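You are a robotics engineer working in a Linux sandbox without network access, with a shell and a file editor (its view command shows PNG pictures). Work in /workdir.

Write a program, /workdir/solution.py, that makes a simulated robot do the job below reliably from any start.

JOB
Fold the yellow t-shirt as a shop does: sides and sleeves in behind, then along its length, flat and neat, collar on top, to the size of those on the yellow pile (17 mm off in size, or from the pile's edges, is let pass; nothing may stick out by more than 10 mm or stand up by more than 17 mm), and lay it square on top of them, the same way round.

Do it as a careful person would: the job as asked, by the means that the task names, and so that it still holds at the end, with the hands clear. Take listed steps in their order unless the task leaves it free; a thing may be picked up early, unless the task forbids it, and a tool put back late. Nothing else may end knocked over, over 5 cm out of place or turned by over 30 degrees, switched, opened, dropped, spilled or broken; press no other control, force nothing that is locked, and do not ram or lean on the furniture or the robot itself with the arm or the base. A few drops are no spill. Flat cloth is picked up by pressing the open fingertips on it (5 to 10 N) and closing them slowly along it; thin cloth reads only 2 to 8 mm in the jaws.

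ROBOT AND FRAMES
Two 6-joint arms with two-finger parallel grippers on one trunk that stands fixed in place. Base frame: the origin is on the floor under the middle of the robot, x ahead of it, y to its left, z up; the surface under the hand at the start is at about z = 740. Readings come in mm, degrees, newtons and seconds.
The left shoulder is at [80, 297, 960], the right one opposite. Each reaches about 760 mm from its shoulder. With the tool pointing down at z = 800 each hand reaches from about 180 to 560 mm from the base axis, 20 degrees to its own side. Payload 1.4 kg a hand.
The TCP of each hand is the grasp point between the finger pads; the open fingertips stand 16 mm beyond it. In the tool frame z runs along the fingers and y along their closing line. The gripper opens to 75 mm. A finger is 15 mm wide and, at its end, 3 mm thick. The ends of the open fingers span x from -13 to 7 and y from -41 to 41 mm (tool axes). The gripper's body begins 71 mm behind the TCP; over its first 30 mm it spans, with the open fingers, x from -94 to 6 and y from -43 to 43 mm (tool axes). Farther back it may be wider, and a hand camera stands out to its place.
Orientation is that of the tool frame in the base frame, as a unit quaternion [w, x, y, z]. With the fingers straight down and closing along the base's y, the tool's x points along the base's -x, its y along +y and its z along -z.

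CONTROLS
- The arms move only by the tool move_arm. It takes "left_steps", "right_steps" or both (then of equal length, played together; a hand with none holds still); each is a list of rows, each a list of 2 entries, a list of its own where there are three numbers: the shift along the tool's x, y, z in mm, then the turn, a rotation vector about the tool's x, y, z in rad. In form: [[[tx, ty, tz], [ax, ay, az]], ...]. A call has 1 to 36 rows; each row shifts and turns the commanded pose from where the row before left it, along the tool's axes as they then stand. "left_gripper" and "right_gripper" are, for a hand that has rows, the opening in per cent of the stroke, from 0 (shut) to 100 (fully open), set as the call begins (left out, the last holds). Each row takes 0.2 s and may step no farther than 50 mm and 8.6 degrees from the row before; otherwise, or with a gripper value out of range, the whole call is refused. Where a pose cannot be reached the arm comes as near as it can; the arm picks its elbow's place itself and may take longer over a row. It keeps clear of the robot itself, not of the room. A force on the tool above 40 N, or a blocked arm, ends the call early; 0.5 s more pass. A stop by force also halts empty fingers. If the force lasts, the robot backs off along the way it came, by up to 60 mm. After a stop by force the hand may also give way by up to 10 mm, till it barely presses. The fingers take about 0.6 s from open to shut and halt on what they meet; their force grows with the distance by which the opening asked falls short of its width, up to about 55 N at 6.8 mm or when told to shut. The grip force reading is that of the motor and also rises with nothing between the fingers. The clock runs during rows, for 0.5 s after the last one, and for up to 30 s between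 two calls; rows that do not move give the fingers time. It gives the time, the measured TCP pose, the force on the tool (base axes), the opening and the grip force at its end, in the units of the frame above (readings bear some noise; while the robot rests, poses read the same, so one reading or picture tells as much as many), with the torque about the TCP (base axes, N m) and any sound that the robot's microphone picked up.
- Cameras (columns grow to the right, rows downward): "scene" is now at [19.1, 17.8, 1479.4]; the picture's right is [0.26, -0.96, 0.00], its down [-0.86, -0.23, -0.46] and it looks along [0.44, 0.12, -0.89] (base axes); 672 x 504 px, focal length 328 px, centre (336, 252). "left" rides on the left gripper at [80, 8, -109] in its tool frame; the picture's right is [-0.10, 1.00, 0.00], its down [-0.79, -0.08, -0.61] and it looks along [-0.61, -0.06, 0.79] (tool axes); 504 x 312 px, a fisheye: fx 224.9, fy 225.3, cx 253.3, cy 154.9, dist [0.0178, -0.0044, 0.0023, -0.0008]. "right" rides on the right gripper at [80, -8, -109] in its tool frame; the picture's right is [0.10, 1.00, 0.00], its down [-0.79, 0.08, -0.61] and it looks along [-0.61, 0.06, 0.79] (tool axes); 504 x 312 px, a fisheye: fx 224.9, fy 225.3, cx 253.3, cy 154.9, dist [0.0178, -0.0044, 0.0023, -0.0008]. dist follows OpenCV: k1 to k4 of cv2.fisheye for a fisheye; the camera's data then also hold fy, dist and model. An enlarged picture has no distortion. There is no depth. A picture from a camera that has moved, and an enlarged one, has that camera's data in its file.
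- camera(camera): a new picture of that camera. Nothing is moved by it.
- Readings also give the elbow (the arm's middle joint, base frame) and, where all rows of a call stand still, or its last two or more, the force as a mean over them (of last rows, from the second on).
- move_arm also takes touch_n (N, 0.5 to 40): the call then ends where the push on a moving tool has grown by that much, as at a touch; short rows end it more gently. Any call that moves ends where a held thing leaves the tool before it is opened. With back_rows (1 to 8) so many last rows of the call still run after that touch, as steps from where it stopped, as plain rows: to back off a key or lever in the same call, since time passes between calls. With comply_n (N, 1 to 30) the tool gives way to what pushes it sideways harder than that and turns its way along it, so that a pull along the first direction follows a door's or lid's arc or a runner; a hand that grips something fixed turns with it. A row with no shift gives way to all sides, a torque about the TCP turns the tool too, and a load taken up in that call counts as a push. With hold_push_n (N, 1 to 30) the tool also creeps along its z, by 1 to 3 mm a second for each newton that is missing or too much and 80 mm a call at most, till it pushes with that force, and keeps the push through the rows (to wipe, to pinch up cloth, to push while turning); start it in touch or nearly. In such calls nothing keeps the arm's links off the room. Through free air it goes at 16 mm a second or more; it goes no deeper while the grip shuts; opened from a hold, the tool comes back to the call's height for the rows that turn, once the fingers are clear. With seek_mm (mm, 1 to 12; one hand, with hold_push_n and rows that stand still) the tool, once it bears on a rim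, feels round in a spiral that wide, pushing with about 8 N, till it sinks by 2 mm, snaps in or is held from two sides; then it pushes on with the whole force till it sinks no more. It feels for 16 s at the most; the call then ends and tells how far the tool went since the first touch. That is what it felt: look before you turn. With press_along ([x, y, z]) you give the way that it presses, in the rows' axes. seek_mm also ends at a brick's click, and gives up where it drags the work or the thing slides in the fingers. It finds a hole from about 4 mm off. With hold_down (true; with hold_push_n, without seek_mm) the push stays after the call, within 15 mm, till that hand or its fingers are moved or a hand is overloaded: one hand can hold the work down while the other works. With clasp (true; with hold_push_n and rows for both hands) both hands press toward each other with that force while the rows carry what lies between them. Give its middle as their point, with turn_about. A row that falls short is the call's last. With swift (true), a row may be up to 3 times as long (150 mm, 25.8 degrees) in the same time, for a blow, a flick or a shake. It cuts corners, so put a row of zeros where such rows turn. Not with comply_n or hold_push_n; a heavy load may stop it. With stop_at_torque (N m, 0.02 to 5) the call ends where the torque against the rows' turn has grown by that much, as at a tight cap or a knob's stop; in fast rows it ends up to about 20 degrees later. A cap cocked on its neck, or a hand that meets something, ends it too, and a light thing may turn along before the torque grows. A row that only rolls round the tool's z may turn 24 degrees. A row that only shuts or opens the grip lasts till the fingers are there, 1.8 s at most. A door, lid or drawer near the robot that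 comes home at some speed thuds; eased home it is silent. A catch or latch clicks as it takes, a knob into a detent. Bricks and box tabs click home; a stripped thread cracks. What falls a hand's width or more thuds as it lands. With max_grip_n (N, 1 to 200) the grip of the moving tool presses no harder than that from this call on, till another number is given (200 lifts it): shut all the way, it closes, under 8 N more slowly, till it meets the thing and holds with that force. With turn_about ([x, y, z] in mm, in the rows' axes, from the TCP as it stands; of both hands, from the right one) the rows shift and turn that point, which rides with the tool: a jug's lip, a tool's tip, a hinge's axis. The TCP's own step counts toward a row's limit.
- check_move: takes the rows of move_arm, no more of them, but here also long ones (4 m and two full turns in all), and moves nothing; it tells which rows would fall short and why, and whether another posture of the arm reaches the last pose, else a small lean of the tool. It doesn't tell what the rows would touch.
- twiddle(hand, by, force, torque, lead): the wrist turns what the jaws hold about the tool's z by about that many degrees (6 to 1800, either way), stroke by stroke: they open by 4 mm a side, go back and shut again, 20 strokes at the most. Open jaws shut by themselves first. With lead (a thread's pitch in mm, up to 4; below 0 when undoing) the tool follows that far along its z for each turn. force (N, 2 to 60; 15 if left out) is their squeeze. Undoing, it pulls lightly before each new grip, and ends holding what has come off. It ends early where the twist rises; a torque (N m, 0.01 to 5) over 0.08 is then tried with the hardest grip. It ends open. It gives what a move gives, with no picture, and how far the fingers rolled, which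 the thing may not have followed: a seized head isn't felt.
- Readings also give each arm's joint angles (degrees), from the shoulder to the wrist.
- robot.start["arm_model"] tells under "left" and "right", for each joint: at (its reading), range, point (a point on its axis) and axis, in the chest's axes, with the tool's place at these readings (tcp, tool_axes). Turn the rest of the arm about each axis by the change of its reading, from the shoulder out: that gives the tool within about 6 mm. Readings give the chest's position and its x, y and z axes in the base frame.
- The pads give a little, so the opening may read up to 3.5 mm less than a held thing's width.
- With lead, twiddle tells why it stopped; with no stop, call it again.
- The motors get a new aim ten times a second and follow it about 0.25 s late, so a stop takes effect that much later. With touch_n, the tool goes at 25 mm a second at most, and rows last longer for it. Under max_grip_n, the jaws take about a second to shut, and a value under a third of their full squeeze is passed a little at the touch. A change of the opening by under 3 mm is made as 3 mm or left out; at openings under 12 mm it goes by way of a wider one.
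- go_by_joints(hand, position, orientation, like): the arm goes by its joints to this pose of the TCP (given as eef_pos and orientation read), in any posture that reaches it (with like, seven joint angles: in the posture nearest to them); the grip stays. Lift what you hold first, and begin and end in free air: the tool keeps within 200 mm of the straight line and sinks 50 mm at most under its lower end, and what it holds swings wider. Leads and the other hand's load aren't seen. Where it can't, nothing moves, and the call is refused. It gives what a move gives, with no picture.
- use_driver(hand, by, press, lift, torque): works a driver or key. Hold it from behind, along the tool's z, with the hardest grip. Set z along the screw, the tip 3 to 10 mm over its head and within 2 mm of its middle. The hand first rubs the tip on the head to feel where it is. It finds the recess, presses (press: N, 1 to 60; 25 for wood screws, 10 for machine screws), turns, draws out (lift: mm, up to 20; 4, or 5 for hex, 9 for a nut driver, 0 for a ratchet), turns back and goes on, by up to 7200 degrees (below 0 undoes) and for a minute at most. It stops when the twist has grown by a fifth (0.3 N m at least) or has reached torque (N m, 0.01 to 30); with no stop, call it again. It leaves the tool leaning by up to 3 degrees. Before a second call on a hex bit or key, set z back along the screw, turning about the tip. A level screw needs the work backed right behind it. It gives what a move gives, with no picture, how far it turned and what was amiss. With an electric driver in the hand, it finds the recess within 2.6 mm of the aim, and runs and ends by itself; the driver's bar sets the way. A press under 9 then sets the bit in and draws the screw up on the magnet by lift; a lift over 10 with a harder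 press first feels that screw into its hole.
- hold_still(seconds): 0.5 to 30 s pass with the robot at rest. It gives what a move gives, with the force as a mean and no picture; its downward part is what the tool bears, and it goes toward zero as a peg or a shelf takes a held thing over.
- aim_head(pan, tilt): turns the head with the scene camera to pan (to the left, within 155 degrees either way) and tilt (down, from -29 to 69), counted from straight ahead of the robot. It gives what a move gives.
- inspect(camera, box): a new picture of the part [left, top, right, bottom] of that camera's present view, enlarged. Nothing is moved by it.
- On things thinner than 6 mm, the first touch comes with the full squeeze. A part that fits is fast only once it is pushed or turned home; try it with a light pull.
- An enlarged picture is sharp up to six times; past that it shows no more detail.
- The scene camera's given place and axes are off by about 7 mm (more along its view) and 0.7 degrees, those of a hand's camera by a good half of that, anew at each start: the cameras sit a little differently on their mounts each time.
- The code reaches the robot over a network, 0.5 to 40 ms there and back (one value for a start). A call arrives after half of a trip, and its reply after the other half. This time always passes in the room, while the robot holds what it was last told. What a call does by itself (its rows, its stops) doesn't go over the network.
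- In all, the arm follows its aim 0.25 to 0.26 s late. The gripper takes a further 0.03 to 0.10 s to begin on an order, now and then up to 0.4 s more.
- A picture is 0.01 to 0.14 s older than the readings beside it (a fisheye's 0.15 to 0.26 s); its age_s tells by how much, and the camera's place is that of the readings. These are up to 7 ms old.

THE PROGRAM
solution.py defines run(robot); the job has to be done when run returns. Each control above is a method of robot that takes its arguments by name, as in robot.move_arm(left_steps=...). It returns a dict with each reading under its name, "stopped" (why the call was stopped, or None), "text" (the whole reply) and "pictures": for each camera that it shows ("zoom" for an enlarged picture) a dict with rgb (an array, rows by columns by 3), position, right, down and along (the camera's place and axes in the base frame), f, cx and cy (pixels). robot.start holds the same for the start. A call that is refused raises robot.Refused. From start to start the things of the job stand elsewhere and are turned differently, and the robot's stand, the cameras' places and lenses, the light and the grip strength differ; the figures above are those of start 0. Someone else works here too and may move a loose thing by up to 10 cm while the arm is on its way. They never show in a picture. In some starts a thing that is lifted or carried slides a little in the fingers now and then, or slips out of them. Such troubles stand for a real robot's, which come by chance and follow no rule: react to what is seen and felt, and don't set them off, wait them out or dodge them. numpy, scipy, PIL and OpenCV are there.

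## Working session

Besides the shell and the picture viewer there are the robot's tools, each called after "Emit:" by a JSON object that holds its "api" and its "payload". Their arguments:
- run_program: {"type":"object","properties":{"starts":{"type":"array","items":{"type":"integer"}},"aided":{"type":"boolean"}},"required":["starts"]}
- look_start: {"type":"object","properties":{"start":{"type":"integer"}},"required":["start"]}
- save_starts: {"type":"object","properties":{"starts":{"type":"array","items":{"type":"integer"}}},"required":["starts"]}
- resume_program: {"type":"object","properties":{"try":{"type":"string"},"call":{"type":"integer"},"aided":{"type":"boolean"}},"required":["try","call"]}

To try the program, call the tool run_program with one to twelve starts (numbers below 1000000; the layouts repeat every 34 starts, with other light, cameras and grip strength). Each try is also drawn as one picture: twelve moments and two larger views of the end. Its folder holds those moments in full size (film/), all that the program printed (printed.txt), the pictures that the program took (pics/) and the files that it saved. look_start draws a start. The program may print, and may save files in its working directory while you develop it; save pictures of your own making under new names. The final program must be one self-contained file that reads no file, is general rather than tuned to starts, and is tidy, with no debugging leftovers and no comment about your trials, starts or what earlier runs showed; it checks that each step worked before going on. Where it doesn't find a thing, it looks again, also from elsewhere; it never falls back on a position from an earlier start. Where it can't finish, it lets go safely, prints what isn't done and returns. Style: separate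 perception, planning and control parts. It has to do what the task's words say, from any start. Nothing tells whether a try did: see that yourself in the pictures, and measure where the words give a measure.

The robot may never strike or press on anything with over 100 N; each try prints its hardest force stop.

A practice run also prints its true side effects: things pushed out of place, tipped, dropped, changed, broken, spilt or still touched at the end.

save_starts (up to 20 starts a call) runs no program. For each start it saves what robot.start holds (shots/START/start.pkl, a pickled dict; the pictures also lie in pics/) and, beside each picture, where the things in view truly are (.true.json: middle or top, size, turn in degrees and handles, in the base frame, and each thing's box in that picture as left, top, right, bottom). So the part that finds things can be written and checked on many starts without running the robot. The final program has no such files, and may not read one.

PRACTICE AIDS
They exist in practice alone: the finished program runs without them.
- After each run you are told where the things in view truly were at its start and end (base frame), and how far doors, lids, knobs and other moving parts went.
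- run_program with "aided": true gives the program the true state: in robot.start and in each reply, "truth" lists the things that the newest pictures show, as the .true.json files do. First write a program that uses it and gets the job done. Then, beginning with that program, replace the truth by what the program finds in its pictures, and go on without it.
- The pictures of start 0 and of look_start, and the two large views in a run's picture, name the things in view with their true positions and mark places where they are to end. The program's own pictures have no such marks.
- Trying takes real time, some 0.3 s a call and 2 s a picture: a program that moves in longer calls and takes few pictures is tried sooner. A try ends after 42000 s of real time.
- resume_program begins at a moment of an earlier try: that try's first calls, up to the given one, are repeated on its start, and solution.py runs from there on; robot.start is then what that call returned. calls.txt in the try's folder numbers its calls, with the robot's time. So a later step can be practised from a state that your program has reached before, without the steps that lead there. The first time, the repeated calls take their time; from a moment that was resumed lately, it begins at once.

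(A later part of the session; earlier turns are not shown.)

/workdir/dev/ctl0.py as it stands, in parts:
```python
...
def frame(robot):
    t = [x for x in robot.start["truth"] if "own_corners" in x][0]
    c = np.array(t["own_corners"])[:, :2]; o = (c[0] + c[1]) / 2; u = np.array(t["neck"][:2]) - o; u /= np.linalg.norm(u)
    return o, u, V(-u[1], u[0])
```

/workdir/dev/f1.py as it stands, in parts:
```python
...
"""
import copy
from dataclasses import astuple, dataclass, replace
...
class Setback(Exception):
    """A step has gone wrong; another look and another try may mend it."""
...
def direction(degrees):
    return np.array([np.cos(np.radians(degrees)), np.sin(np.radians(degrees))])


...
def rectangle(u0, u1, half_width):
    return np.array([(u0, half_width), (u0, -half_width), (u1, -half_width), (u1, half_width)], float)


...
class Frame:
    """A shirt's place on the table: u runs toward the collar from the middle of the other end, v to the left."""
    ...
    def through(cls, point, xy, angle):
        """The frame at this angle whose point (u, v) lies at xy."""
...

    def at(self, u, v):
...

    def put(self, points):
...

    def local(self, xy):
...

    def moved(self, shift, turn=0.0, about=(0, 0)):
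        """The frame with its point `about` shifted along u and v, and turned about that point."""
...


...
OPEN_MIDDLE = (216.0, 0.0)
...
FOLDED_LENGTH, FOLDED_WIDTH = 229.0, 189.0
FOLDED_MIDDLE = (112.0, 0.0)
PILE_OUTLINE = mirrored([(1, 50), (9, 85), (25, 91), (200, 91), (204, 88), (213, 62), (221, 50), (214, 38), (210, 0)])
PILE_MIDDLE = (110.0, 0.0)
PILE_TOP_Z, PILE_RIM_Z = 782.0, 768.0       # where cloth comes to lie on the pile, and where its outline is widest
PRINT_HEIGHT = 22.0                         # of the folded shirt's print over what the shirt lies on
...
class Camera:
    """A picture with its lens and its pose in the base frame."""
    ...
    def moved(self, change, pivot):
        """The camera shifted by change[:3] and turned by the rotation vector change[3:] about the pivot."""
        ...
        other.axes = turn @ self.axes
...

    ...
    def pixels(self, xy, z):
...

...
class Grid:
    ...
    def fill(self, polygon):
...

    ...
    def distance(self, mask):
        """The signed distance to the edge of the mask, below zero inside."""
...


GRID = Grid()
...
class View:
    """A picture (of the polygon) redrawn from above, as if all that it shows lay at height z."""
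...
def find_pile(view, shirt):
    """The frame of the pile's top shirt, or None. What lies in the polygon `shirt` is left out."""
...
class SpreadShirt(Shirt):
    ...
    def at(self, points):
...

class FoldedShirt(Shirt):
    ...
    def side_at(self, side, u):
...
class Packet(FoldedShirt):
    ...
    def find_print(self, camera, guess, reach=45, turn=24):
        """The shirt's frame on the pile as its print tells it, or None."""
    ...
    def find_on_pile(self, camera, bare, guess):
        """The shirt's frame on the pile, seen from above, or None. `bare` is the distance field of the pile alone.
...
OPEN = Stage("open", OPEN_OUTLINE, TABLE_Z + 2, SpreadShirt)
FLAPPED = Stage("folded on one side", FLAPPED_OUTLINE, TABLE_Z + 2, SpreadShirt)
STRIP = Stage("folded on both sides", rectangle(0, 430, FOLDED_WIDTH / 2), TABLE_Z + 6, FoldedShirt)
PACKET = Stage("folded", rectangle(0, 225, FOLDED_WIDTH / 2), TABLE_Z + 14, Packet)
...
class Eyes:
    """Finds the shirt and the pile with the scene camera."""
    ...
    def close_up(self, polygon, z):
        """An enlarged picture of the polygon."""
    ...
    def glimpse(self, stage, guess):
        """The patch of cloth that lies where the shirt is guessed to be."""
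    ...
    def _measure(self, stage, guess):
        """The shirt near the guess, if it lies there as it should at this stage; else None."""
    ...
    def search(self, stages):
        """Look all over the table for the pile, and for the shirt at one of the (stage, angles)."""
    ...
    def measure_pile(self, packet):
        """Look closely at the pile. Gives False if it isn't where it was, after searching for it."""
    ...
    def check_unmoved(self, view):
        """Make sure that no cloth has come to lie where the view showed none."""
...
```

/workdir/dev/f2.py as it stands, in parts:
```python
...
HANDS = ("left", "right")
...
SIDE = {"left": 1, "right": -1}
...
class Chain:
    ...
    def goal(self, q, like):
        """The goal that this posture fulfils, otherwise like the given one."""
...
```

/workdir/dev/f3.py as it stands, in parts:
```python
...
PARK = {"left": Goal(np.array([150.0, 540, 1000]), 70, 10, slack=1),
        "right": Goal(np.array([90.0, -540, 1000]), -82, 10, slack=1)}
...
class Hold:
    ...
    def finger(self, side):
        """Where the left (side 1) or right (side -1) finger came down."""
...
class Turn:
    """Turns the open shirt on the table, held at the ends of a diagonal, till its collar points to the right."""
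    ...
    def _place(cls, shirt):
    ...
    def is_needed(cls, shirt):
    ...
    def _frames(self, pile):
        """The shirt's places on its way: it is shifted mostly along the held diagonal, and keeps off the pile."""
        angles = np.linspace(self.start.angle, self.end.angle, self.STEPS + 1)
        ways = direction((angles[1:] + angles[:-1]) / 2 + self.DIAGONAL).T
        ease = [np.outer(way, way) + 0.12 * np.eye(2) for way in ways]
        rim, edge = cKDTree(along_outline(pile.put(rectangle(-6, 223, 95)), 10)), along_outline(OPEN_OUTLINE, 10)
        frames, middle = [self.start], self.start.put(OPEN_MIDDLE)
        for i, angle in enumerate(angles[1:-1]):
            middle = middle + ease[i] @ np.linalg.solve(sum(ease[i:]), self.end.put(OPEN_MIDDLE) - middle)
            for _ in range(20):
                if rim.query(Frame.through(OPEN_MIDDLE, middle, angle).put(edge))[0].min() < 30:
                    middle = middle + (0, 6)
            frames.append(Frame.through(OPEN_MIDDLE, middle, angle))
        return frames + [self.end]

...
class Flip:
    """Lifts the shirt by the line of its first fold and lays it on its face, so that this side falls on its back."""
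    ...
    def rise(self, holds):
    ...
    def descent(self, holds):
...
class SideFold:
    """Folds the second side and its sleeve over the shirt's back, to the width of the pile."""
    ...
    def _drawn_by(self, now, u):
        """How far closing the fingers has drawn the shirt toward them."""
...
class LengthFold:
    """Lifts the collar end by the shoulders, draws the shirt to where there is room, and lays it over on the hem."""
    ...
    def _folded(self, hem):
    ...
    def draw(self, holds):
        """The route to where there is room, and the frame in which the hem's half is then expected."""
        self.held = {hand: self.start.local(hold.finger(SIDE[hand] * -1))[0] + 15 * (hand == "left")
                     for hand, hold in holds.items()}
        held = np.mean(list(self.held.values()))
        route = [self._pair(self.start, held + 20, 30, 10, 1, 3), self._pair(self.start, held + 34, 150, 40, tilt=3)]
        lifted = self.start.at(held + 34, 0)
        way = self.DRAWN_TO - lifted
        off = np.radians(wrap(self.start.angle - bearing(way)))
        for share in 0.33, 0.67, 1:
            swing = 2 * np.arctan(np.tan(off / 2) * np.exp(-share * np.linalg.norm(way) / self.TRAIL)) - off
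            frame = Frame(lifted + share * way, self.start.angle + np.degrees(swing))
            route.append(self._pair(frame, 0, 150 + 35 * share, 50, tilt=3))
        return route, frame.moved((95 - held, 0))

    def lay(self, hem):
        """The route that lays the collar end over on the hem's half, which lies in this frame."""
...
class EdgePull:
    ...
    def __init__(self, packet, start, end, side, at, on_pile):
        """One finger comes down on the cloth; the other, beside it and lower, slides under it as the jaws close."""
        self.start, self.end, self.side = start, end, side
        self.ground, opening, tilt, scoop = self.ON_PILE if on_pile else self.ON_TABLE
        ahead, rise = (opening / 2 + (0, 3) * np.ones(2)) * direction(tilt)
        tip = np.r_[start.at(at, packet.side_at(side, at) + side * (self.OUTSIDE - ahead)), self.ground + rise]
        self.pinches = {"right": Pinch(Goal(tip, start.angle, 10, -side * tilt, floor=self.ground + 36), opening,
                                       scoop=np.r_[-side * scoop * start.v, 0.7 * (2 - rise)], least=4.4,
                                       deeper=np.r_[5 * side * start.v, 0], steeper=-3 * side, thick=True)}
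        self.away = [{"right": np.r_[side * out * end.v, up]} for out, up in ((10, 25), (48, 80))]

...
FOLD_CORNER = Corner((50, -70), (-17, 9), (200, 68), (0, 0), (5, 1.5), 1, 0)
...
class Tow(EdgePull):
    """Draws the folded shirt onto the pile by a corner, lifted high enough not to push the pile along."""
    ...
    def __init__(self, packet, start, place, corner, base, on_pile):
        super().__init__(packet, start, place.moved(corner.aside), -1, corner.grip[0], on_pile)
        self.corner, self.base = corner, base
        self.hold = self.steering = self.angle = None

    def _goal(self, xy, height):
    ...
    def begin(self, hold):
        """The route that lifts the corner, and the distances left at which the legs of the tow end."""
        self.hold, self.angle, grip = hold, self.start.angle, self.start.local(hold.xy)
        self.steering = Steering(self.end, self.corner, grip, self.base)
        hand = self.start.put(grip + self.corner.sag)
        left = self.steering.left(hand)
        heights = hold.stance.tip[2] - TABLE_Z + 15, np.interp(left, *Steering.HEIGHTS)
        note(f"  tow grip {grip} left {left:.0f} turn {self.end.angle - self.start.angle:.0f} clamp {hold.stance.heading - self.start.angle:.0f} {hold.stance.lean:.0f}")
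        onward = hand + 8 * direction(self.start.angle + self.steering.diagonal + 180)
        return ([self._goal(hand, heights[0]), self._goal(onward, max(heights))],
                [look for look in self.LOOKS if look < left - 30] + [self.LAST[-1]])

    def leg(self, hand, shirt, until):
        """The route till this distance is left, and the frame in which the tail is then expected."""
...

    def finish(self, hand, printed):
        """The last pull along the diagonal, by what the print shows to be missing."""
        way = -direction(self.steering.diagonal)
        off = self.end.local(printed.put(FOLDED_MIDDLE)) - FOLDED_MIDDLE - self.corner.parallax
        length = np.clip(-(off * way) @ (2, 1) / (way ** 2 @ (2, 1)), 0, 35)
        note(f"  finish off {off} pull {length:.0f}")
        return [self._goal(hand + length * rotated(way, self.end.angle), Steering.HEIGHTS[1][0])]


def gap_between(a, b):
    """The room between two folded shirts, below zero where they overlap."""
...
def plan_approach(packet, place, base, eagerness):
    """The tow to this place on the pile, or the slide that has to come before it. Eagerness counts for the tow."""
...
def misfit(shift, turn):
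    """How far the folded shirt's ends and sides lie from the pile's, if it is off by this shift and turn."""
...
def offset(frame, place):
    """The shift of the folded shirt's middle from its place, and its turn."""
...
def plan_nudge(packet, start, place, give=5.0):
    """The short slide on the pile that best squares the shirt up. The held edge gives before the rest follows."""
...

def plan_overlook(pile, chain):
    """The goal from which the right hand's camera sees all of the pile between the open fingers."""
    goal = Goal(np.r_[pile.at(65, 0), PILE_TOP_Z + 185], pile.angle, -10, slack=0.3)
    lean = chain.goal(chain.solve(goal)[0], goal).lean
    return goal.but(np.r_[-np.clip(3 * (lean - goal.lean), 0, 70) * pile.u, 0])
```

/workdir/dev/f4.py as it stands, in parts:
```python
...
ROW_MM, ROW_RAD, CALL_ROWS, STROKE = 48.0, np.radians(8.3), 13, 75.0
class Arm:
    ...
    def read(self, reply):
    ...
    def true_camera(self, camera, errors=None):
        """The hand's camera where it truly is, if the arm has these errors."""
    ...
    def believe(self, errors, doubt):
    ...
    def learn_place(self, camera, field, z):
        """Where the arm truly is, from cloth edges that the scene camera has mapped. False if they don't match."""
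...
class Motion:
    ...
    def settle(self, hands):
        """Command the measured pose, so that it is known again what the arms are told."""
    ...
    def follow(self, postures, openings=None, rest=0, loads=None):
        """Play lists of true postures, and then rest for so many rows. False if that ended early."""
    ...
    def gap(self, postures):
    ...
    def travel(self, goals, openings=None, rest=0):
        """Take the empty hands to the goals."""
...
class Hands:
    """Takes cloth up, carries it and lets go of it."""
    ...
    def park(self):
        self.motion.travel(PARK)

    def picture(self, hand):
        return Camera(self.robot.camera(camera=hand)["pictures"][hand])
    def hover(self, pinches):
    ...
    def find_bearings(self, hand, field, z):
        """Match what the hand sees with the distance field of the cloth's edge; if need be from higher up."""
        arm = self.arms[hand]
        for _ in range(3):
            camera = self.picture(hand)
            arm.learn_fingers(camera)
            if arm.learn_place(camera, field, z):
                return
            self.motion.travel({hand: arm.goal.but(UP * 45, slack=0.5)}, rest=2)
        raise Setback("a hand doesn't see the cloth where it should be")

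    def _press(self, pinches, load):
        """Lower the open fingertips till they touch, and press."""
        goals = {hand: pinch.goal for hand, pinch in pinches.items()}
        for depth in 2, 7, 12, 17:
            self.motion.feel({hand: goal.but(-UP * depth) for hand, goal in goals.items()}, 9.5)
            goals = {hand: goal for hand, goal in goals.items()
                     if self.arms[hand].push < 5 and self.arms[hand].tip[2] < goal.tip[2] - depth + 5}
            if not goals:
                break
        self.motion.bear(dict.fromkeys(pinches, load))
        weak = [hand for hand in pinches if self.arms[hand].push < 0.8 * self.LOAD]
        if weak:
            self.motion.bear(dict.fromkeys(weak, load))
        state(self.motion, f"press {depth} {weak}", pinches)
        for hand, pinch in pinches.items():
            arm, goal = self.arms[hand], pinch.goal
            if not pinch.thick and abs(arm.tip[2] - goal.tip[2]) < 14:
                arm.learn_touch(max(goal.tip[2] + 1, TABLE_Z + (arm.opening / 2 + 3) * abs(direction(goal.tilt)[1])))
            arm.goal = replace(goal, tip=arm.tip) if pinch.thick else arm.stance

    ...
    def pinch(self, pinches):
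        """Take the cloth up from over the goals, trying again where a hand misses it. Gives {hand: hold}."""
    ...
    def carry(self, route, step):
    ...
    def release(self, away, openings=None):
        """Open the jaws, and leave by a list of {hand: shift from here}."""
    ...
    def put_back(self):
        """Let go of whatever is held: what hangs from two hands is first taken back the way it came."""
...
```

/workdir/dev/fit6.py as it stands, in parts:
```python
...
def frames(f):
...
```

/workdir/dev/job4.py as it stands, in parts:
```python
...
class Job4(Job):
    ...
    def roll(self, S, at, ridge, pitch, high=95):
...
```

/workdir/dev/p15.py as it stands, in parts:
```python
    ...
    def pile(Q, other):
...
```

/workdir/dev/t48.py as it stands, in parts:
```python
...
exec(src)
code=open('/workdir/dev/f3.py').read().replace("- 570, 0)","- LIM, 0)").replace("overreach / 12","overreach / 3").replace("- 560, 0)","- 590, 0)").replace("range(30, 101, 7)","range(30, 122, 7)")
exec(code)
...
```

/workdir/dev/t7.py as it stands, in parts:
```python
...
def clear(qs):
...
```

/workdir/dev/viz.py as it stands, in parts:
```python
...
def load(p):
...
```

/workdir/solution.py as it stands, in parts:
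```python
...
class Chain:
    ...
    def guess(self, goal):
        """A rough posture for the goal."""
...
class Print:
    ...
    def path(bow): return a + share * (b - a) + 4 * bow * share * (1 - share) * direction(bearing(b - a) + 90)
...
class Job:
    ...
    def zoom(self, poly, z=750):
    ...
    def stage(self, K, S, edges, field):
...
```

```bash
cd /workdir/dev; python3 - <<'E'
s=open('f3.py').read()
s=s.replace('''            for _ in range(20):
                if rim.query(Frame.through(OPEN_MIDDLE, middle, angle).put(edge))[0].min() < 30:
                    middle = middle + (0, 6)
            frames.append(Frame.through(OPEN_MIDDLE, middle, angle))
''','''            places = [Frame.through(OPEN_MIDDLE, middle + (0, aside), angle) for aside in range(0, 121, 6)]
            frames.append(next((frame for frame in places if rim.query(frame.put(edge))[0].min() > 30), places[-1]))
            middle = frames[-1].put(OPEN_MIDDLE)
''')
s=s.replace("hold.finger(SIDE[hand] * -1)","hold.finger(SIDE[hand])")
s=s.replace('''        ahead, rise = (opening / 2 + (0, 3) * np.ones(2)) * direction(tilt)
        tip = np.r_[start.at(at, packet.side_at(side, at) + side * (self.OUTSIDE - ahead)), self.ground + rise]
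''','''        inside, rise = opening / 2 * direction(tilt)[0] - self.OUTSIDE, (opening / 2 + 3) * direction(tilt)[1]
        tip = np.r_[start.at(at, packet.side_at(side, at) - side * inside), self.ground + rise]
''')
s=s.replace('''        self.hold = self.steering = self.angle = None
''','''        self.hold, self.steering, self.angle = None, None, start.angle
''').replace("self.hold, self.angle, grip = hold, self.start.angle, self.start.local(hold.xy)","self.hold, grip = hold, self.start.local(hold.xy)")
s=s.replace('''    def finish(self, hand, printed):''','''    def lying(self, hand):
        """The shirt's frame if it was let go with the hand here."""
        return Frame.through(self.corner.grip, hand, self.angle)

    def finish(self, hand, printed):''')
s=s.replace('''def plan_overlook(pile, chain):''','''def place_on(pile, packet):
    """The frame in which the folded shirt lies square on the pile."""
    return Frame.through((packet.length / 2, 0), pile.put(PILE_MIDDLE), pile.angle)


def plan_overlook(pile, chain):''')
open('f3.py','w').write(s)
s=open('f4.py').read()
s=s.replace("arm.goal = replace(goal, tip=arm.tip) if pinch.thick else arm.stance","arm.goal = replace(goal, tip=arm.tip) if pinch.scoop is None else arm.stance")
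s=s.replace('''        self.motion.travel(PARK)
''','''        self.motion.travel(PARK)
        self.motion.settle(HANDS)
''')
s=s.replace('''from higher up."""
        arm = self.arms[hand]''','''from higher up.

        Gives the picture that matched.
        """
        arm = self.arms[hand]''').replace('''            if arm.learn_place(camera, field, z):
                return
''','''            if arm.learn_place(camera, field, z):
                return arm.true_camera(camera)
''')
s+='''

class Overlook:
    """Looks down on the pile with the right hand's camera, always from one place, so that its errors cancel."""

    def __init__(self, hands, mapped, packet):
        """`mapped` is the pile's frame as the scene camera has it."""
        self.hands, self.arm, self.mapped = hands, hands.arms["right"], mapped
        self.goal = plan_overlook(mapped, self.arm.chain)
        self._go()
        camera = hands.find_bearings("right", GRID.distance(GRID.fill(mapped.put(PILE_OUTLINE))), PILE_RIM_Z)
        self.goal, self.bearings = self.arm.goal, (self.arm.errors, self.arm.doubt)
        view = View(camera, PILE_RIM_Z)
        self.bare = GRID.distance(view.cloth & GRID.fill(mapped.put(rectangle(-25, 255, 120))))
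        self.pile = find_pile(view, packet.frame.put(PACKET.outline)) or mapped
        shot("bare", camera, mapped=mapped, pile=self.pile, packet=packet)

    def _go(self):
        self.hands.motion.travel({"right": self.goal}, {"right": STROKE}, rest=2)

    def recall(self):
        """Go by the errors that the arm has over the pile."""
        self.arm.believe(*self.bearings)

    def find(self, packet, guess):
        """The frame of the folded shirt on the pile, or None."""
        self.recall()
        self._go()
        camera = self.arm.true_camera(self.hands.picture("right"))
        found = packet.find_on_pile(camera, self.bare, guess)
        shot("survey", camera, guess=guess, found=found, pile=self.pile, packet=packet)
        return found
'''
open('f4.py','w').write(s)
E
cat > f5.py <<'E'


# ---------------------------------------------------------------- the job

class Job:
    """Does one step after the other, and looks after each what has become of the shirt."""

    SQUARE, PASSABLE, SIZE_SLACK = 11.0, 15.0, 17.0      # how far off is left alone, let pass, and allowed in size

    def __init__(self, robot):
        self.eyes, self.hands = Eyes(robot), Hands(robot)
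        self.right = self.hands.arms["right"]
        self.undone = "the shirt isn't folded"

    def do(self):
        self.hands.park()
        packet = self.fold(self.eyes.search([(OPEN, range(-180, 180, 4))]))
        if max(abs(packet.length - FOLDED_LENGTH), abs(packet.width - FOLDED_WIDTH)) > self.SIZE_SLACK:
            print(f"The folded shirt measures {packet.length:.0f} by {packet.width:.0f} mm, which isn't the pile's size.")
        self.undone = "the shirt is folded, but isn't on the pile"
        on_pile = self.bring_to_pile(packet)
        self.undone = "the shirt is folded and on the pile, but not square on it"
        self.square_up(*on_pile)
        self.hands.park()

    def recover(self, setback):
        print(f"Looking again: {setback}.")
        self.hands.put_back()
        self.hands.park()

    def attempt(self, shirt, plan, step):
        """Take the shirt up and do the step. Gives the shirt as it is seen afterwards."""
        places = [(plan.stage, plan.end), (shirt.stage, shirt.frame)]
        try:
            step(shirt, plan, self.take(shirt, plan))
            self.hands.park()
            places[0] = plan.stage, plan.end
        except Setback as setback:
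            self.recover(setback)
            places.reverse()
        return self.eyes.find(places)

    def take(self, shirt, plan):
        self.hands.hover(plan.pinches)
        self.eyes.check_unmoved(shirt.view)
        for hand in plan.pinches:
            self.hands.find_bearings(hand, shirt.field, shirt.stage.z)
        return self.hands.pinch(plan.pinches)

    def fold(self, shirt):
        for _ in range(9):
            if shirt.stage is STRIP:
                shirt = self.attempt(shirt, LengthFold(shirt), self.fold_length)
            elif shirt.stage is FLAPPED:
                shirt = self.attempt(shirt, SideFold(shirt), self.fold_side)
            elif Turn.is_needed(shirt):
                shirt = self.attempt(shirt, Turn(shirt, self.eyes.pile, self.hands.chains), self.turn)
            else:
                shirt = self.attempt(shirt, Flip(shirt), self.flip)
            if shirt.stage is PACKET:
                return shirt
        raise Setback(f"it is still {shirt.stage.name} after several tries")

    def turn(self, _, plan, holds):
        self.hands.carry(plan.route(holds), 25)
        self.hands.release(plan.away)

    def flip(self, _, plan, holds):
        self.hands.carry(plan.rise(holds), 35)
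        self.hands.carry(plan.descent(holds), 25)
        self.hands.release(plan.away)

    def fold_side(self, shirt, plan, holds):
        self.hands.carry(plan.route(holds, self.eyes.glimpse(shirt.stage, shirt.frame)), 22)
        self.hands.release(plan.away, plan.RELEASE)

    def fold_length(self, strip, plan, holds):
        route, hem = plan.draw(holds)
        self.hands.carry(route, 22)
        hem = self.eyes.follow(strip, lambda u, v: u < 105, hem, 45, 21) or hem
        self.hands.carry(plan.lay(hem), 22)
        self.hands.release(plan.away, dict.fromkeys(HANDS, plan.RELEASE))

    def slide(self, _, plan, holds):
        self.hands.carry(plan.route(holds["right"]), 30)
        self.hands.release(plan.away, {"right": plan.RELEASE})

    def tow(self, packet, plan, holds):
        route, legs = plan.begin(holds["right"])
        self.hands.carry(route, 25)
        shirt = plan.start
        for until in legs:
            route, shirt = plan.leg(self.right.tip[:2], shirt, until)
            self.hands.carry(route, 30)
            state(self.hands.motion, f"left {until}", ["right"])
            if until in plan.LOOKS:
                shirt = self.eyes.follow(packet, plan.corner.near_tail, shirt, 30, 14) or shirt
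        printed = self.look_for_print(packet, plan.end, 45)
        self.hands.carry(plan.finish(self.right.tip[:2], printed), 10)
        self.hands.release(plan.away, {"right": plan.RELEASE})

    def look_for_print(self, packet, guess, reach):
        around = guess.put(rectangle(-30 - reach, 255 + reach, 155 + reach))
        return packet.find_print(self.eyes.close_up(around, PILE_TOP_Z + PRINT_HEIGHT), guess, reach)

    def bring_to_pile(self, packet):
        """Gives the folded shirt as it was last measured, the overlook, and about where the shirt now lies."""
        overlook = None
        for attempt in range(6):
            if not self.eyes.measure_pile(packet):
                continue
            if overlook is None or misfit(*offset(self.eyes.pile, overlook.mapped)).max() > 14:
                overlook = Overlook(self.hands, self.eyes.pile, packet)
            plan = plan_approach(packet, place_on(overlook.mapped, packet), self.right.chain.base, 3 + 6 * attempt)
            note(f"PLAN {type(plan).__name__} {getattr(plan, 'probe', '')} to {plan.end.put(FOLDED_MIDDLE)} {plan.end.angle:.0f}")
            if isinstance(plan, Slide):
                packet = self.attempt(packet, plan, self.slide)
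                continue
            try:
                self.eyes.check_unmoved(self.eyes.pile_view)
                holds = self.take(packet, plan)
                overlook.recall()
                self.tow(packet, plan, holds)
                return packet, overlook, plan.end
            except Setback as setback:
                lying = plan.lying(self.right.tip[:2]) if plan.hold else packet.frame
                self.recover(setback)
            if gap_between(lying, plan.end) < -25:
                return packet, overlook, lying
            packet = self.eyes.find([(PACKET, lying)])
        raise Setback("it can't be brought there")

    def locate(self, packet, overlook, guess):
        """The frame of the shirt on the pile: from the overlook, or else with the scene camera's help."""
        found = overlook.find(packet, guess)
        if found is None:
            self.hands.park()
            printed = self.look_for_print(packet, guess, 100)
            found = printed and (overlook.find(packet, printed) or printed)
        if found is None:
            raise Setback("it can't be made out there")
        note(f"SURVEY {offset(found, place_on(overlook.pile, packet))} misfit {misfit(*offset(found, place_on(overlook.pile, packet)))}")
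        return found

    def nudge(self, packet, start, place):
        """Pull the shirt on the pile toward its place. Gives the frame in which it is then expected."""
        if misfit(*offset(start, place)).max() < 60:
            plan, step = plan_nudge(packet, start, place), self.slide
        else:
            on_pile = (np.abs(offset(start.moved((-62, -94)), place)[0]) < (115, 95)).all()
            plan, step = Tow(packet, start, place, FOLD_CORNER, self.right.chain.base, on_pile), self.tow
        note(f"NUDGE side {plan.side} at {start.local(plan.pinches['right'].goal.tip[:2])} by {offset(plan.end, start)}")
        try:
            self.hands.hover(plan.pinches)
            step(packet, plan, self.hands.pinch(plan.pinches))
        except Setback as setback:
            self.recover(setback)
            return start
        return plan.end

    def square_up(self, packet, overlook, guess):
        place = place_on(overlook.pile, packet)
        found = self.locate(packet, overlook, guess)
        for _ in range(3):
            if misfit(*offset(found, place)).max() > self.SQUARE:
                found = self.locate(packet, overlook, self.nudge(packet, found, place))
        off = misfit(*offset(found, place)).max()
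        if off > self.PASSABLE:
            raise Setback(f"an edge lies {off:.0f} mm off")


def run(robot):
    job = Job(robot)
    try:
        job.do()
    except (Setback, robot.Refused) as setback:
        print(f"Not done: {job.undone} ({setback}).")
        for step in job.hands.put_back, job.hands.put_back, job.hands.park:
            with contextlib.suppress(Setback, robot.Refused):
                step()
E
sed -i 's/^import copy$/import contextlib\nimport copy/' f1.py
python3 - <<'E'
s=open('/workdir/dev/f3.py').read()
s=s.replace('''        """The last pull along the diagonal, by what the print shows to be missing."""
        way = -direction(self.steering.diagonal)
        off = self.end.local(printed.put(FOLDED_MIDDLE)) - FOLDED_MIDDLE - self.corner.parallax
''','''        """The last pull along the diagonal, by what the print (if it was seen) shows to be missing."""
        way = -direction(self.steering.diagonal)
        off = offset(printed, self.end)[0] - self.corner.parallax if printed else -self.LAST[-1] * way
''')
open('/workdir/dev/f3.py','w').write(s)
E
cat > dbg2.py <<'E'


import os, time, pickle, json
_T0 = time.time()
START = int(os.getcwd().split("start")[-1].split("_")[0]) if "start" in os.path.basename(os.getcwd()) else 0
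VAR = START // 34
np.set_printoptions(precision=1, suppress=True, linewidth=170, legacy="1.25")
_count, _hard, _truth = {}, {}, {}
def _next(name):
    _count[name] = _count.get(name, 0) + 1
    return _count[name]
def note(text):
    with open("log.txt", "a") as f:
        if _hard: f.write("  hard " + " ".join(f"{h} {v[0]:.0f} at {v[1]} q {v[2]}" for h, v in _hard.items()) + "\n"); _hard.clear()
        f.write(text + "\n")
def hard(cost, hand, goal, q):
    if cost > max(15, _hard.get(hand, (0,))[0]): _hard[hand] = cost, goal.tip.round(), np.degrees(q).round()
def probe(thing, **values): thing.probe = {k: np.round(v, 1) for k, v in values.items()}
def state(m, tag, hands=("left", "right")):
    s = f"[{tag}] t={m.probe['t']:.1f} real={time.time()-_T0:.0f} gap={m.gap({}):.0f}"
    for h in hands:
        a = m.arms[h]; g = a.stance
        s += f"\n    {h[0]} tip={a.tip.round(1)} e={(a.tip-a.goal.tip).round(1)} h/l/t={g.heading:.0f}/{g.lean:.0f}/{g.tilt:.0f} F={a.push} o={a.opening}"
    note(s)
def peek(hands, pinches):
    for h, p in pinches.items():
        if p.thick and not os.environ.get("FAKE"): hands.robot.inspect(camera=h, box=[132, 80, 372, 260])
def _top(camera, frame, polys, z, u, v):
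    U, V = np.meshgrid(np.arange(u[1], u[0], -1.0), np.arange(v[1], v[0], -1.0), indexing="ij")
    im = cv2.remap(camera.rgb, camera.pixels(frame.at(U, V), z), None, cv2.INTER_LINEAR)
    for k, poly in enumerate(polys):
        l = frame.local(poly)
        for a, b in zip(l, np.roll(l, -1, 0)):
            for p in np.linspace(a, b, max(2, int(np.linalg.norm(a - b) / 6))): cv2.circle(im, (int(round(v[1] - p[1])), int(round(u[1] - p[0]))), 1, (255, 0, 0) if k == 1 and len(polys) == 2 else (0, 0, 255), -1)
    return im
def keep(name, view, frame, polys=(), z=745, u=(-60, 500), v=(-280, 280)):
    name = {"folded on one side": "flap", "folded on both sides": "strip", "folded": "packet"}.get(name, name)
    cv2.imwrite(f"top_{name}{_next(name)}.png", _top(view.camera, frame, polys, z, u, v)[..., ::-1])
def shot(name, camera, **things):
    name += str(_next(name)); pile, packet = things["pile"], things["packet"]
    data = {k: v and (v.origin, v.angle) for k, v in things.items() if k != "packet"}
    data.update(camera=dict(camera.__dict__), truth=dict(_truth), packet=dict(camera=dict(packet.view.camera.__dict__), mask=np.packbits(packet.mask), frame=(packet.frame.origin, packet.frame.angle)))
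    pickle.dump(data, open(name + ".pkl", "wb"))
    polys = [pile.put(PILE_OUTLINE)] + ([things["found"].put(packet.rim[::4, :2])] if things.get("found") else [])
    cv2.imwrite(f"top_{name}.png", _top(camera, pile, polys, PILE_RIM_Z if "bare" in name else PILE_TOP_Z + 12, (-60, 280), (-150, 150))[..., ::-1])
class Spy:
    def __init__(self, robot): self._robot, self.start, self.Refused = robot, robot.start, robot.Refused
    def __getattr__(self, name):
        call = getattr(self._robot, name)
        if name not in ("inspect", "camera"): return call
        def spied(**k):
            r = call(**k)
            for t in r.get("truth", []):
                if "own_corners" in t:
                    if t != _truth.get("shirt") and (k["camera"] == "scene" or name == "camera"): note(f"  TRUTH top {t['top_z']} centre {t['centre']} corners {t['corners']} neck {t.get('neck')} own {t['own_corners']}".replace(".0", ""))
                    _truth["shirt"] = t
                elif "folded" in t["name"]:
                    key = "top" if t["centre"][2] > 762 else "bottom"; now = (t["centre"], t["yaw"] + 90, t["tilt"])
                    if now != _truth.get(key): note(f"  SLAB {key} {now}".replace(".0", ""))
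                    _truth[key] = now
            return r
        return spied
E
cat > mkf.sh <<'E'
#!/bin/sh
# mkf.sh tail.py : development build;  mkf.sh : final build
cd /workdir/dev
if [ -n "$1" ]; then cat f1.py f2.py f3.py f4.py f5.py dbg2.py "$@" > ../solution.py
else cat f1.py f2.py f3.py f4.py f5.py | grep -vE '^\s*(if astray: )?(note|state|keep|peek|probe|hard|shot)\(' > ../solution.py; fi
python3 -m py_compile ../solution.py
E
chmod +x mkf.sh
cat > lib.py <<'E'
import sys,os,glob,json,re,pickle
os.makedirs('/tmp/work',exist_ok=True); os.chdir('/tmp/work'); open('log.txt','w')
for _f in ('f1','f2','f3','f4','f5','dbg2'): exec(compile(open(f'/workdir/dev/{_f}.py').read(),_f+'.py','exec'))
sys.path.insert(0,'/workdir/dev')
from viz import sheet, load
def cam(f): return Camera(load(f))
def camd(d):
    c=Camera.__new__(Camera); c.__dict__.update(d); return c
def runs(run): return sorted(glob.glob(f'/workdir/runs/{run}_start*'),key=lambda p:int(p.split('start')[-1].split('_')[0]))
piles={11:(409,-442,-17),24:(532,-420,-20)}
for _s in range(34):
    _t=[x for x in json.load(open(f'/workdir/shots/{_s}/pics/000_scene.true.json'))['things'] if 'folded' in x['name']]
    if _t: _t=max(_t,key=lambda x:x['centre'][2]); piles[_s]=(*_t['centre'][:2],_t['yaw']+90)
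E
cat > u1.py <<'E'
exec(open('/workdir/dev/lib.py').read())
# search on the last run's first scene pictures, and the later stages on its zooms
class R:
    def __init__(s,d):
        s.scene=[f for f in sorted(glob.glob(d+'/pics/*scene.png')) if '/000_' not in f]
        s.zooms=[f for f in sorted(glob.glob(d+'/pics/*zoom.png')) if json.load(open(f[:-4]+'.json'))['position'][2]>1300]; s.i=0
    def aim_head(s,**k): pass
    def camera(s,camera): return {'pictures':{'scene':load(s.scene[-1])}}
    def inspect(s,**k): return {'pictures':{'zoom':load(s.zooms[s.i])}}
for d in runs(sys.argv[1]):
    r=R(d); e=Eyes(r); note('=== '+d); t0=time.time()
    s=e.search([(OPEN,range(-180,180,4))]); note(f'time {time.time()-t0:.1f}'); e.check_unmoved(s.view)
    r.i=1; s=e._measure(OPEN,Turn._place(s)); note(f'needed {s and Turn.is_needed(s)}')
    r.i=2; s=e._measure(FLAPPED,Flip.end)
    p=SideFold(s); r.i=3; p._drawn_by(e.glimpse(FLAPPED,s.frame),0)
    r.i=4; s=e._measure(STRIP,p.end)
    L=open(d+'/log.txt').read(); m=re.search(r'hem guess \[ *(\S+) +(\S+) *\] (\S+) found (.*)',L); g=Frame((float(m[1]),float(m[2])),float(m[3])); note('  old '+m[4])
    r.i=5; H=e.follow(s,lambda u,v:u<105,g,45,21); note(f'  new {H and (g.local(H.origin),round(H.angle-g.angle,1))}')
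    r.i=7; s=e._measure(PACKET,LengthFold(s)._folded(H or g))
    r.i=8; e.measure_pile(s); note('  old '+re.search('PILE.*',L)[0])
print(open('log.txt').read())
E
python3 u1.py 026 | cut -c1-230 | head -150
```

```text
=== /workdir/runs/026_start462
SEARCH open aim -10 rough [294.6 -11.9] 16 pile (array([ 519.1, -342.8]), -16.4)
  area 1.02 whole True
open: shift [-0.5  0.6] -1.6 share 1.00 strain 0.2 at [503.1  42.3] 14.4
time 0.6
  new cloth 0
  area 0.89 whole True
open: shift [ 4.9 17.7] -1.8 share 0.96 strain 0.9 at [501.3 161.3] -85.8
needed False
  area 0.92 whole True
folded on one side: shift [-3.6 -7.5] 0.3 share 1.00 strain 0.6 at [528.2  76.9] -134.7
  far edge moved [-12.  -8.  -7.  -6.  -6.  -5.  -4.  -5.  -4.]
  area 0.92 whole True
folded on both sides: at [673.2 244.2] -134.4 shift [ -4.6 -10.8] 0.0 left [81. 83. 85. 87. 89. 91. 90. 90. 87.] right [-86. -84. -84. -88. -91. -88. -88. -90. -91.] end 433 width 176 [408. 421. 425. 422. 421. 421. 424. 431. 428. 
  old [ 1.9 10.7] -1.5 share 0.78 hands [283.8  -3.5]
  edges [ 2.2  9.5 -0.7] share 0.78
  new (array([2.2, 9.9]), -0.7)
  area 0.90 whole True
folded: at [312.9  -9.9] 21.6 shift [12.3  6.8] -1.5 left [93. 91. 89. 87. 86. 85. 83. 86. 84.] right [-81. -90. -89. -88. -87. -86. -84. -83. -82.] end 234 width 172 [133. 224. 231. 235. 224. 217. 216. 211. 224. 218.]
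PILE (array([ 519.1, -343.5]), -16.6)
  old PILE [ 519.1 -343.4] -16.6 share 1.00
=== /workdir/runs/026_start508
SEARCH open aim -10 rough [269.3 -26.6] 20 pile (array([ 437. , -312.2]), -11.5)
  area 1.00 whole True
open: shift [ 3.5 -5.8] 1.4 share 1.00 strain 0.2 at [475.7  48.1] 21.4
time 0.5
  new cloth 0
  area 0.88 whole True
open: shift [ 13.4 -25.8] 5.0 share 0.99 strain 1.1 at [470.2 151.8] -79.0
needed False
  area 0.88 whole True
folded on one side: shift [-9.9 -7.4] 0.9 share 0.99 strain 1.0 at [534.1  79.9] -134.1
  far edge moved [-7. -6. -5. -6. -5. -4. -5. -4. -6. -8.]
  area 0.86 whole True
folded on both sides: at [665.5 258.6] -131.1 shift [ -2.7 -21.8] 2.2 left [67. 73. 79. 83. 86. 86. 87. 86. 89.] right [-75. -76. -80. -83. -84. -86. -86. -88. -88.] end 427 width 170 [400. 410. 417. 412. 410. 411. 414. 420. 427. 
  old [ 0.4 -1.2] 1.4 share 0.44 hands [283.3  -5.9]
  edges [1.4 0.4 0.8] share 0.46
  new (array([1.3, 0.1]), 0.8)
  area 0.88 whole True
folded: at [323.4   7.1] 24.2 shift [24.5 11.6] -1.1 left [86. 85. 90. 90. 88. 87. 84. 82. 85.] right [-92. -91. -89. -89. -87. -87. -85. -84. -83.] end 229 width 175 [161. 228. 226. 230. 217. 210. 206. 210. 215. 204.]
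PILE (array([ 436.7, -312.6]), -11.6)
  old PILE [ 436.7 -312.6] -11.5 share 1.00
=== /workdir/runs/026_start534
SEARCH open aim -10 rough [276.2  78.2] 8 pile (array([ 522.3, -418.9]), -24.9)
  area 1.02 whole True
open: shift [-0.6 -2. ] 1.2 share 1.00 strain 0.2 at [489.  110.5] 9.2
time 0.5
  new cloth 0
  area 0.90 whole True
open: shift [14.6 -5.2] 2.5 share 1.00 strain 1.1 at [494.7 151.1] -81.5
needed False
  area 0.93 whole True
folded on one side: shift [-0.1 -4.5] 1.0 share 0.99 strain 0.7 at [529.7  70.6] -134.0
  far edge moved [ -7.  -6.  -6.  -7.  -8.  -6.  -7.  -8. -10.  -9.]
  area 0.96 whole True
folded on both sides: at [672.8 240.5] -133.6 shift [ -6.5 -13.9] 0.9 left [87. 91. 90. 90. 90. 90. 90. 89. 89.] right [-94. -92. -89. -89. -90. -91. -89. -89. -90.] end 440 width 180 [417. 428. 440. 432. 428. 428. 430. 434. 442. 
  old [21.1 23.9] -0.8 share 0.71 hands [274.7 -20.3]
  edges [21.  24.1 -0.9] share 0.70
  new (array([21. , 24.5]), -0.9)
  area 0.95 whole True
folded: at [309.8 -43.2] 25.7 shift [13.2 -6.2] 4.3 left [95. 94. 92. 91. 89. 87. 93. 95. 83.] right [-91. -92. -91. -91. -92. -92. -91. -91. -74.] end 239 width 182 [180. 236. 231. 241. 231. 225. 219. 221. 230. 224.]
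PILE (array([ 522.3, -419.4]), -24.8)
  old PILE [ 522.3 -419.4] -24.8 share 1.00
=== /workdir/runs/026_start551
SEARCH open aim -10 rough [190.5 -32.4] 4 pile (array([ 289. , -406.3]), -26.9)
  area 1.02 whole True
open: shift [1.1 2.6] -0.2 share 1.00 strain 0.2 at [406.9 -15.5] 3.8
time 0.5
  new cloth 0
  area 0.92 whole True
open: shift [ 18.4 -12. ] 0.5 share 1.00 strain 0.9 at [462.  145.7] -83.5
needed False
  area 0.91 whole True
folded on one side: shift [-3.7 -9.8] 0.5 share 1.00 strain 0.6 at [527.1  78.2] -134.5
  far edge moved [ -6.  -6.  -5.  -5.  -6.  -6.  -7.  -7.  -9. -12.]
  area 0.93 whole True
folded on both sides: at [666.4 247.1] -132.8 shift [ -2.4 -17.5] 1.8 left [89. 91. 92. 92. 92. 90. 87. 86. 84.] right [-88. -91. -92. -93. -89. -87. -87. -87. -86.] end 432 width 177 [384. 422. 422. 417. 416. 416. 421. 428. 428. 
  old [ 8.7 -5.4] 2.7 share 0.77 hands [284.   -8.2]
  edges [ 9.1 -5.2  2.8] share 0.77
  new (array([ 9. , -6.4]), 2.8)
  area 0.92 whole True
folded: at [343.8   1.6] 27.9 shift [44.1 -1.1] 1.7 left [91. 92. 92. 90. 89. 88. 84. 58. 73.] right [-86. -93. -89. -91. -92. -93. -83. -83. -76.] end 251 width 180 [140. 246. 251. 248. 249. 224. 211. 213. 221. 214.]
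PILE (array([ 288.7, -406.8]), -27.3)
  old PILE [ 288.7 -406.8] -27.2 share 1.00
=== /workdir/runs/026_start590
SEARCH open aim -10 rough [233.3   9.4] 20 pile (array([ 355.7, -341.1]), -20.2)
  area 0.99 whole True
open: shift [ 5.3 -5.4] 1.9 share 1.00 strain 0.3 at [440.5  86.8] 21.9
time 0.6
  new cloth 0
  area 0.91 whole True
open: shift [ 1.5 -8. ] 1.5 share 0.97 strain 0.8 at [467.6 163.4] -82.5
needed False
  area 0.91 whole True
folded on one side: shift [-4.9 -8. ] 1.7 share 1.00 strain 0.6 at [532.4  74.7] -133.3
  far edge moved [-11. -12. -11. -11. -10.  -9.  -9.  -9. -10.  -8.]
  area 0.91 whole True
folded on both sides: at [669.4 241.4] -133.4 shift [ -1.2 -17.9] 1.4 left [79. 85. 86. 88. 90. 91. 89. 88. 88.] right [-89. -87. -88. -88. -88. -88. -87. -89. -91.] end 427 width 176 [407. 414. 428. 421. 417. 414. 415. 419. 424. 
  old [ 7.8 15.1] -4.7 share 0.80 hands [275.    7.5]
  edges [ 7.4 13.  -4.7] share 0.79
  new (array([ 7.5, 15.2]), -4.7)
  area 0.91 whole True
folded: at [312.6  -7.3] 19.1 shift [14.6  3.8] 0.7 left [90. 93. 91. 89. 88. 87. 85. 89. 92.] right [-97. -92. -90. -89. -89. -89. -87. -87. -77.] end 230 width 178 [168. 227. 228. 230. 217. 210. 210. 210. 222. 217.]
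PILE (array([ 355.2, -341.1]), -20.5)
  old PILE [ 355.2 -341.1] -20.4 share 1.00
=== /workdir/runs/026_start637
SEARCH open aim -10 rough [232.5  10.4] -4 pile (array([ 366. , -345.6]), -13.8)
  area 1.02 whole True
open: shift [-3.2 -6.5] 1.4 share 0.99 strain 0.2 at [444.7  -5.5] -2.6
time 0.5
  new cloth 0
  area 0.91 whole True
open: shift [15.3  8.7] -1.7 share 0.97 strain 1.0 at [474.  150.2] -85.7
needed False
  area 0.92 whole True
folded on one side: shift [-14.8   3.2] -0.4 share 0.98 strain 0.6 at [541.6  79.4] -135.4
  far edge moved [-11.  -9.  -6.  -8.  -6.  -6.  -8.  -9. -10. -10.]
  area 0.97 whole True
folded on both sides: at [681.4 243.8] -134.3 shift [  0.9 -15.1] 1.2 left [94. 92. 95. 94. 94. 92. 91. 90. 91.] right [-91. -94. -93. -94. -96. -94. -92. -91. -89.] end 438 width 186 [384. 423. 432. 426. 424. 424. 427. 432. 437. 
  old [ 11.5 -39.7] 5.9 share 0.60 hands [278.6  11.1]
  edges [ 11.1 -37.2   6. ] share 0.62
  new (array([ 11.7, -40. ]), 6.0)
  area 0.98 whole True
folded: at [288.4  14.2] 27.4 shift [12.5 12.4] -1.3 left [ 95.  97.  99.  99. 100.  97.  96.  93.  87.] right [-100.  -97.  -99. -100. -100.  -99.  -98.  -89.  -90.] end 230 width 196 [223. 223. 230. 223. 218. 215. 213. 214. 222.
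PILE (array([ 366.3, -346.5]), -13.9)
  old PILE [ 366.3 -346.4] -13.9 share 1.00
=== /workdir/runs/026_start651
SEARCH open aim -10 rough [ 228.6 -107.9] 16 pile (array([ 366.3, -521.5]), -17.9)
  area 1.02 whole True
open: shift [-0.3 -7.7] 1.7 share 1.00 strain 0.2 at [436.2 -49.7] 17.7
time 0.6
  new cloth 0
  area 0.91 whole True
open: shift [20.9 -0.4] 0.4 share 0.99 strain 1.2 at [473.1 144.4] -83.6
needed False
  area 0.89 whole True
folded on one side: shift [ -6.1 -10.8] 0.8 share 0.99 strain 0.7 at [529.   79.7] -134.2
  far edge moved [-10.  -9.  -7.  -8.  -6.  -4.  -6.  -9.]
  area 0.91 whole True
folded on both sides: at [654.2 264.5] -130.1 shift [ -4.4 -31.7] 4.6 left [85. 88. 89. 89. 89. 88. 87. 86. 85.] right [-91. -91. -90. -88. -86. -85. -85. -88. -91.] end 429 width 176 [403. 414. 422. 417. 416. 416. 419. 424. 428. 
  old [-12.5  -6.3] -1.7 share 0.79 hands [289.7  14.9]
  edges [-12.2  -7.1  -1.7] share 0.79
  new (array([-12.2,  -6.4]), -1.7)
  area 0.87 whole True
folded: at [300.9  11.8] 21.0 shift [0.8 7.9] -3.4 left [92. 90. 89. 88. 88. 90. 88. 90. 89.] right [-93. -89. -89. -88. -90. -89. -90. -89. -88.] end 222 width 178 [195. 208. 211. 222. 204. 202. 197. 194. 202. 205.]
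PILE (array([ 365.5, -522. ]), -17.7)
  old PILE [ 365.5 -522. ] -17.7 share 1.00
=== /workdir/runs/026_start696
SEARCH open aim -10 rough [ 257.3 -104.6] 20 pile (array([ 453.6, -460.7]), 14.6)
  area 0.98 whole True
```

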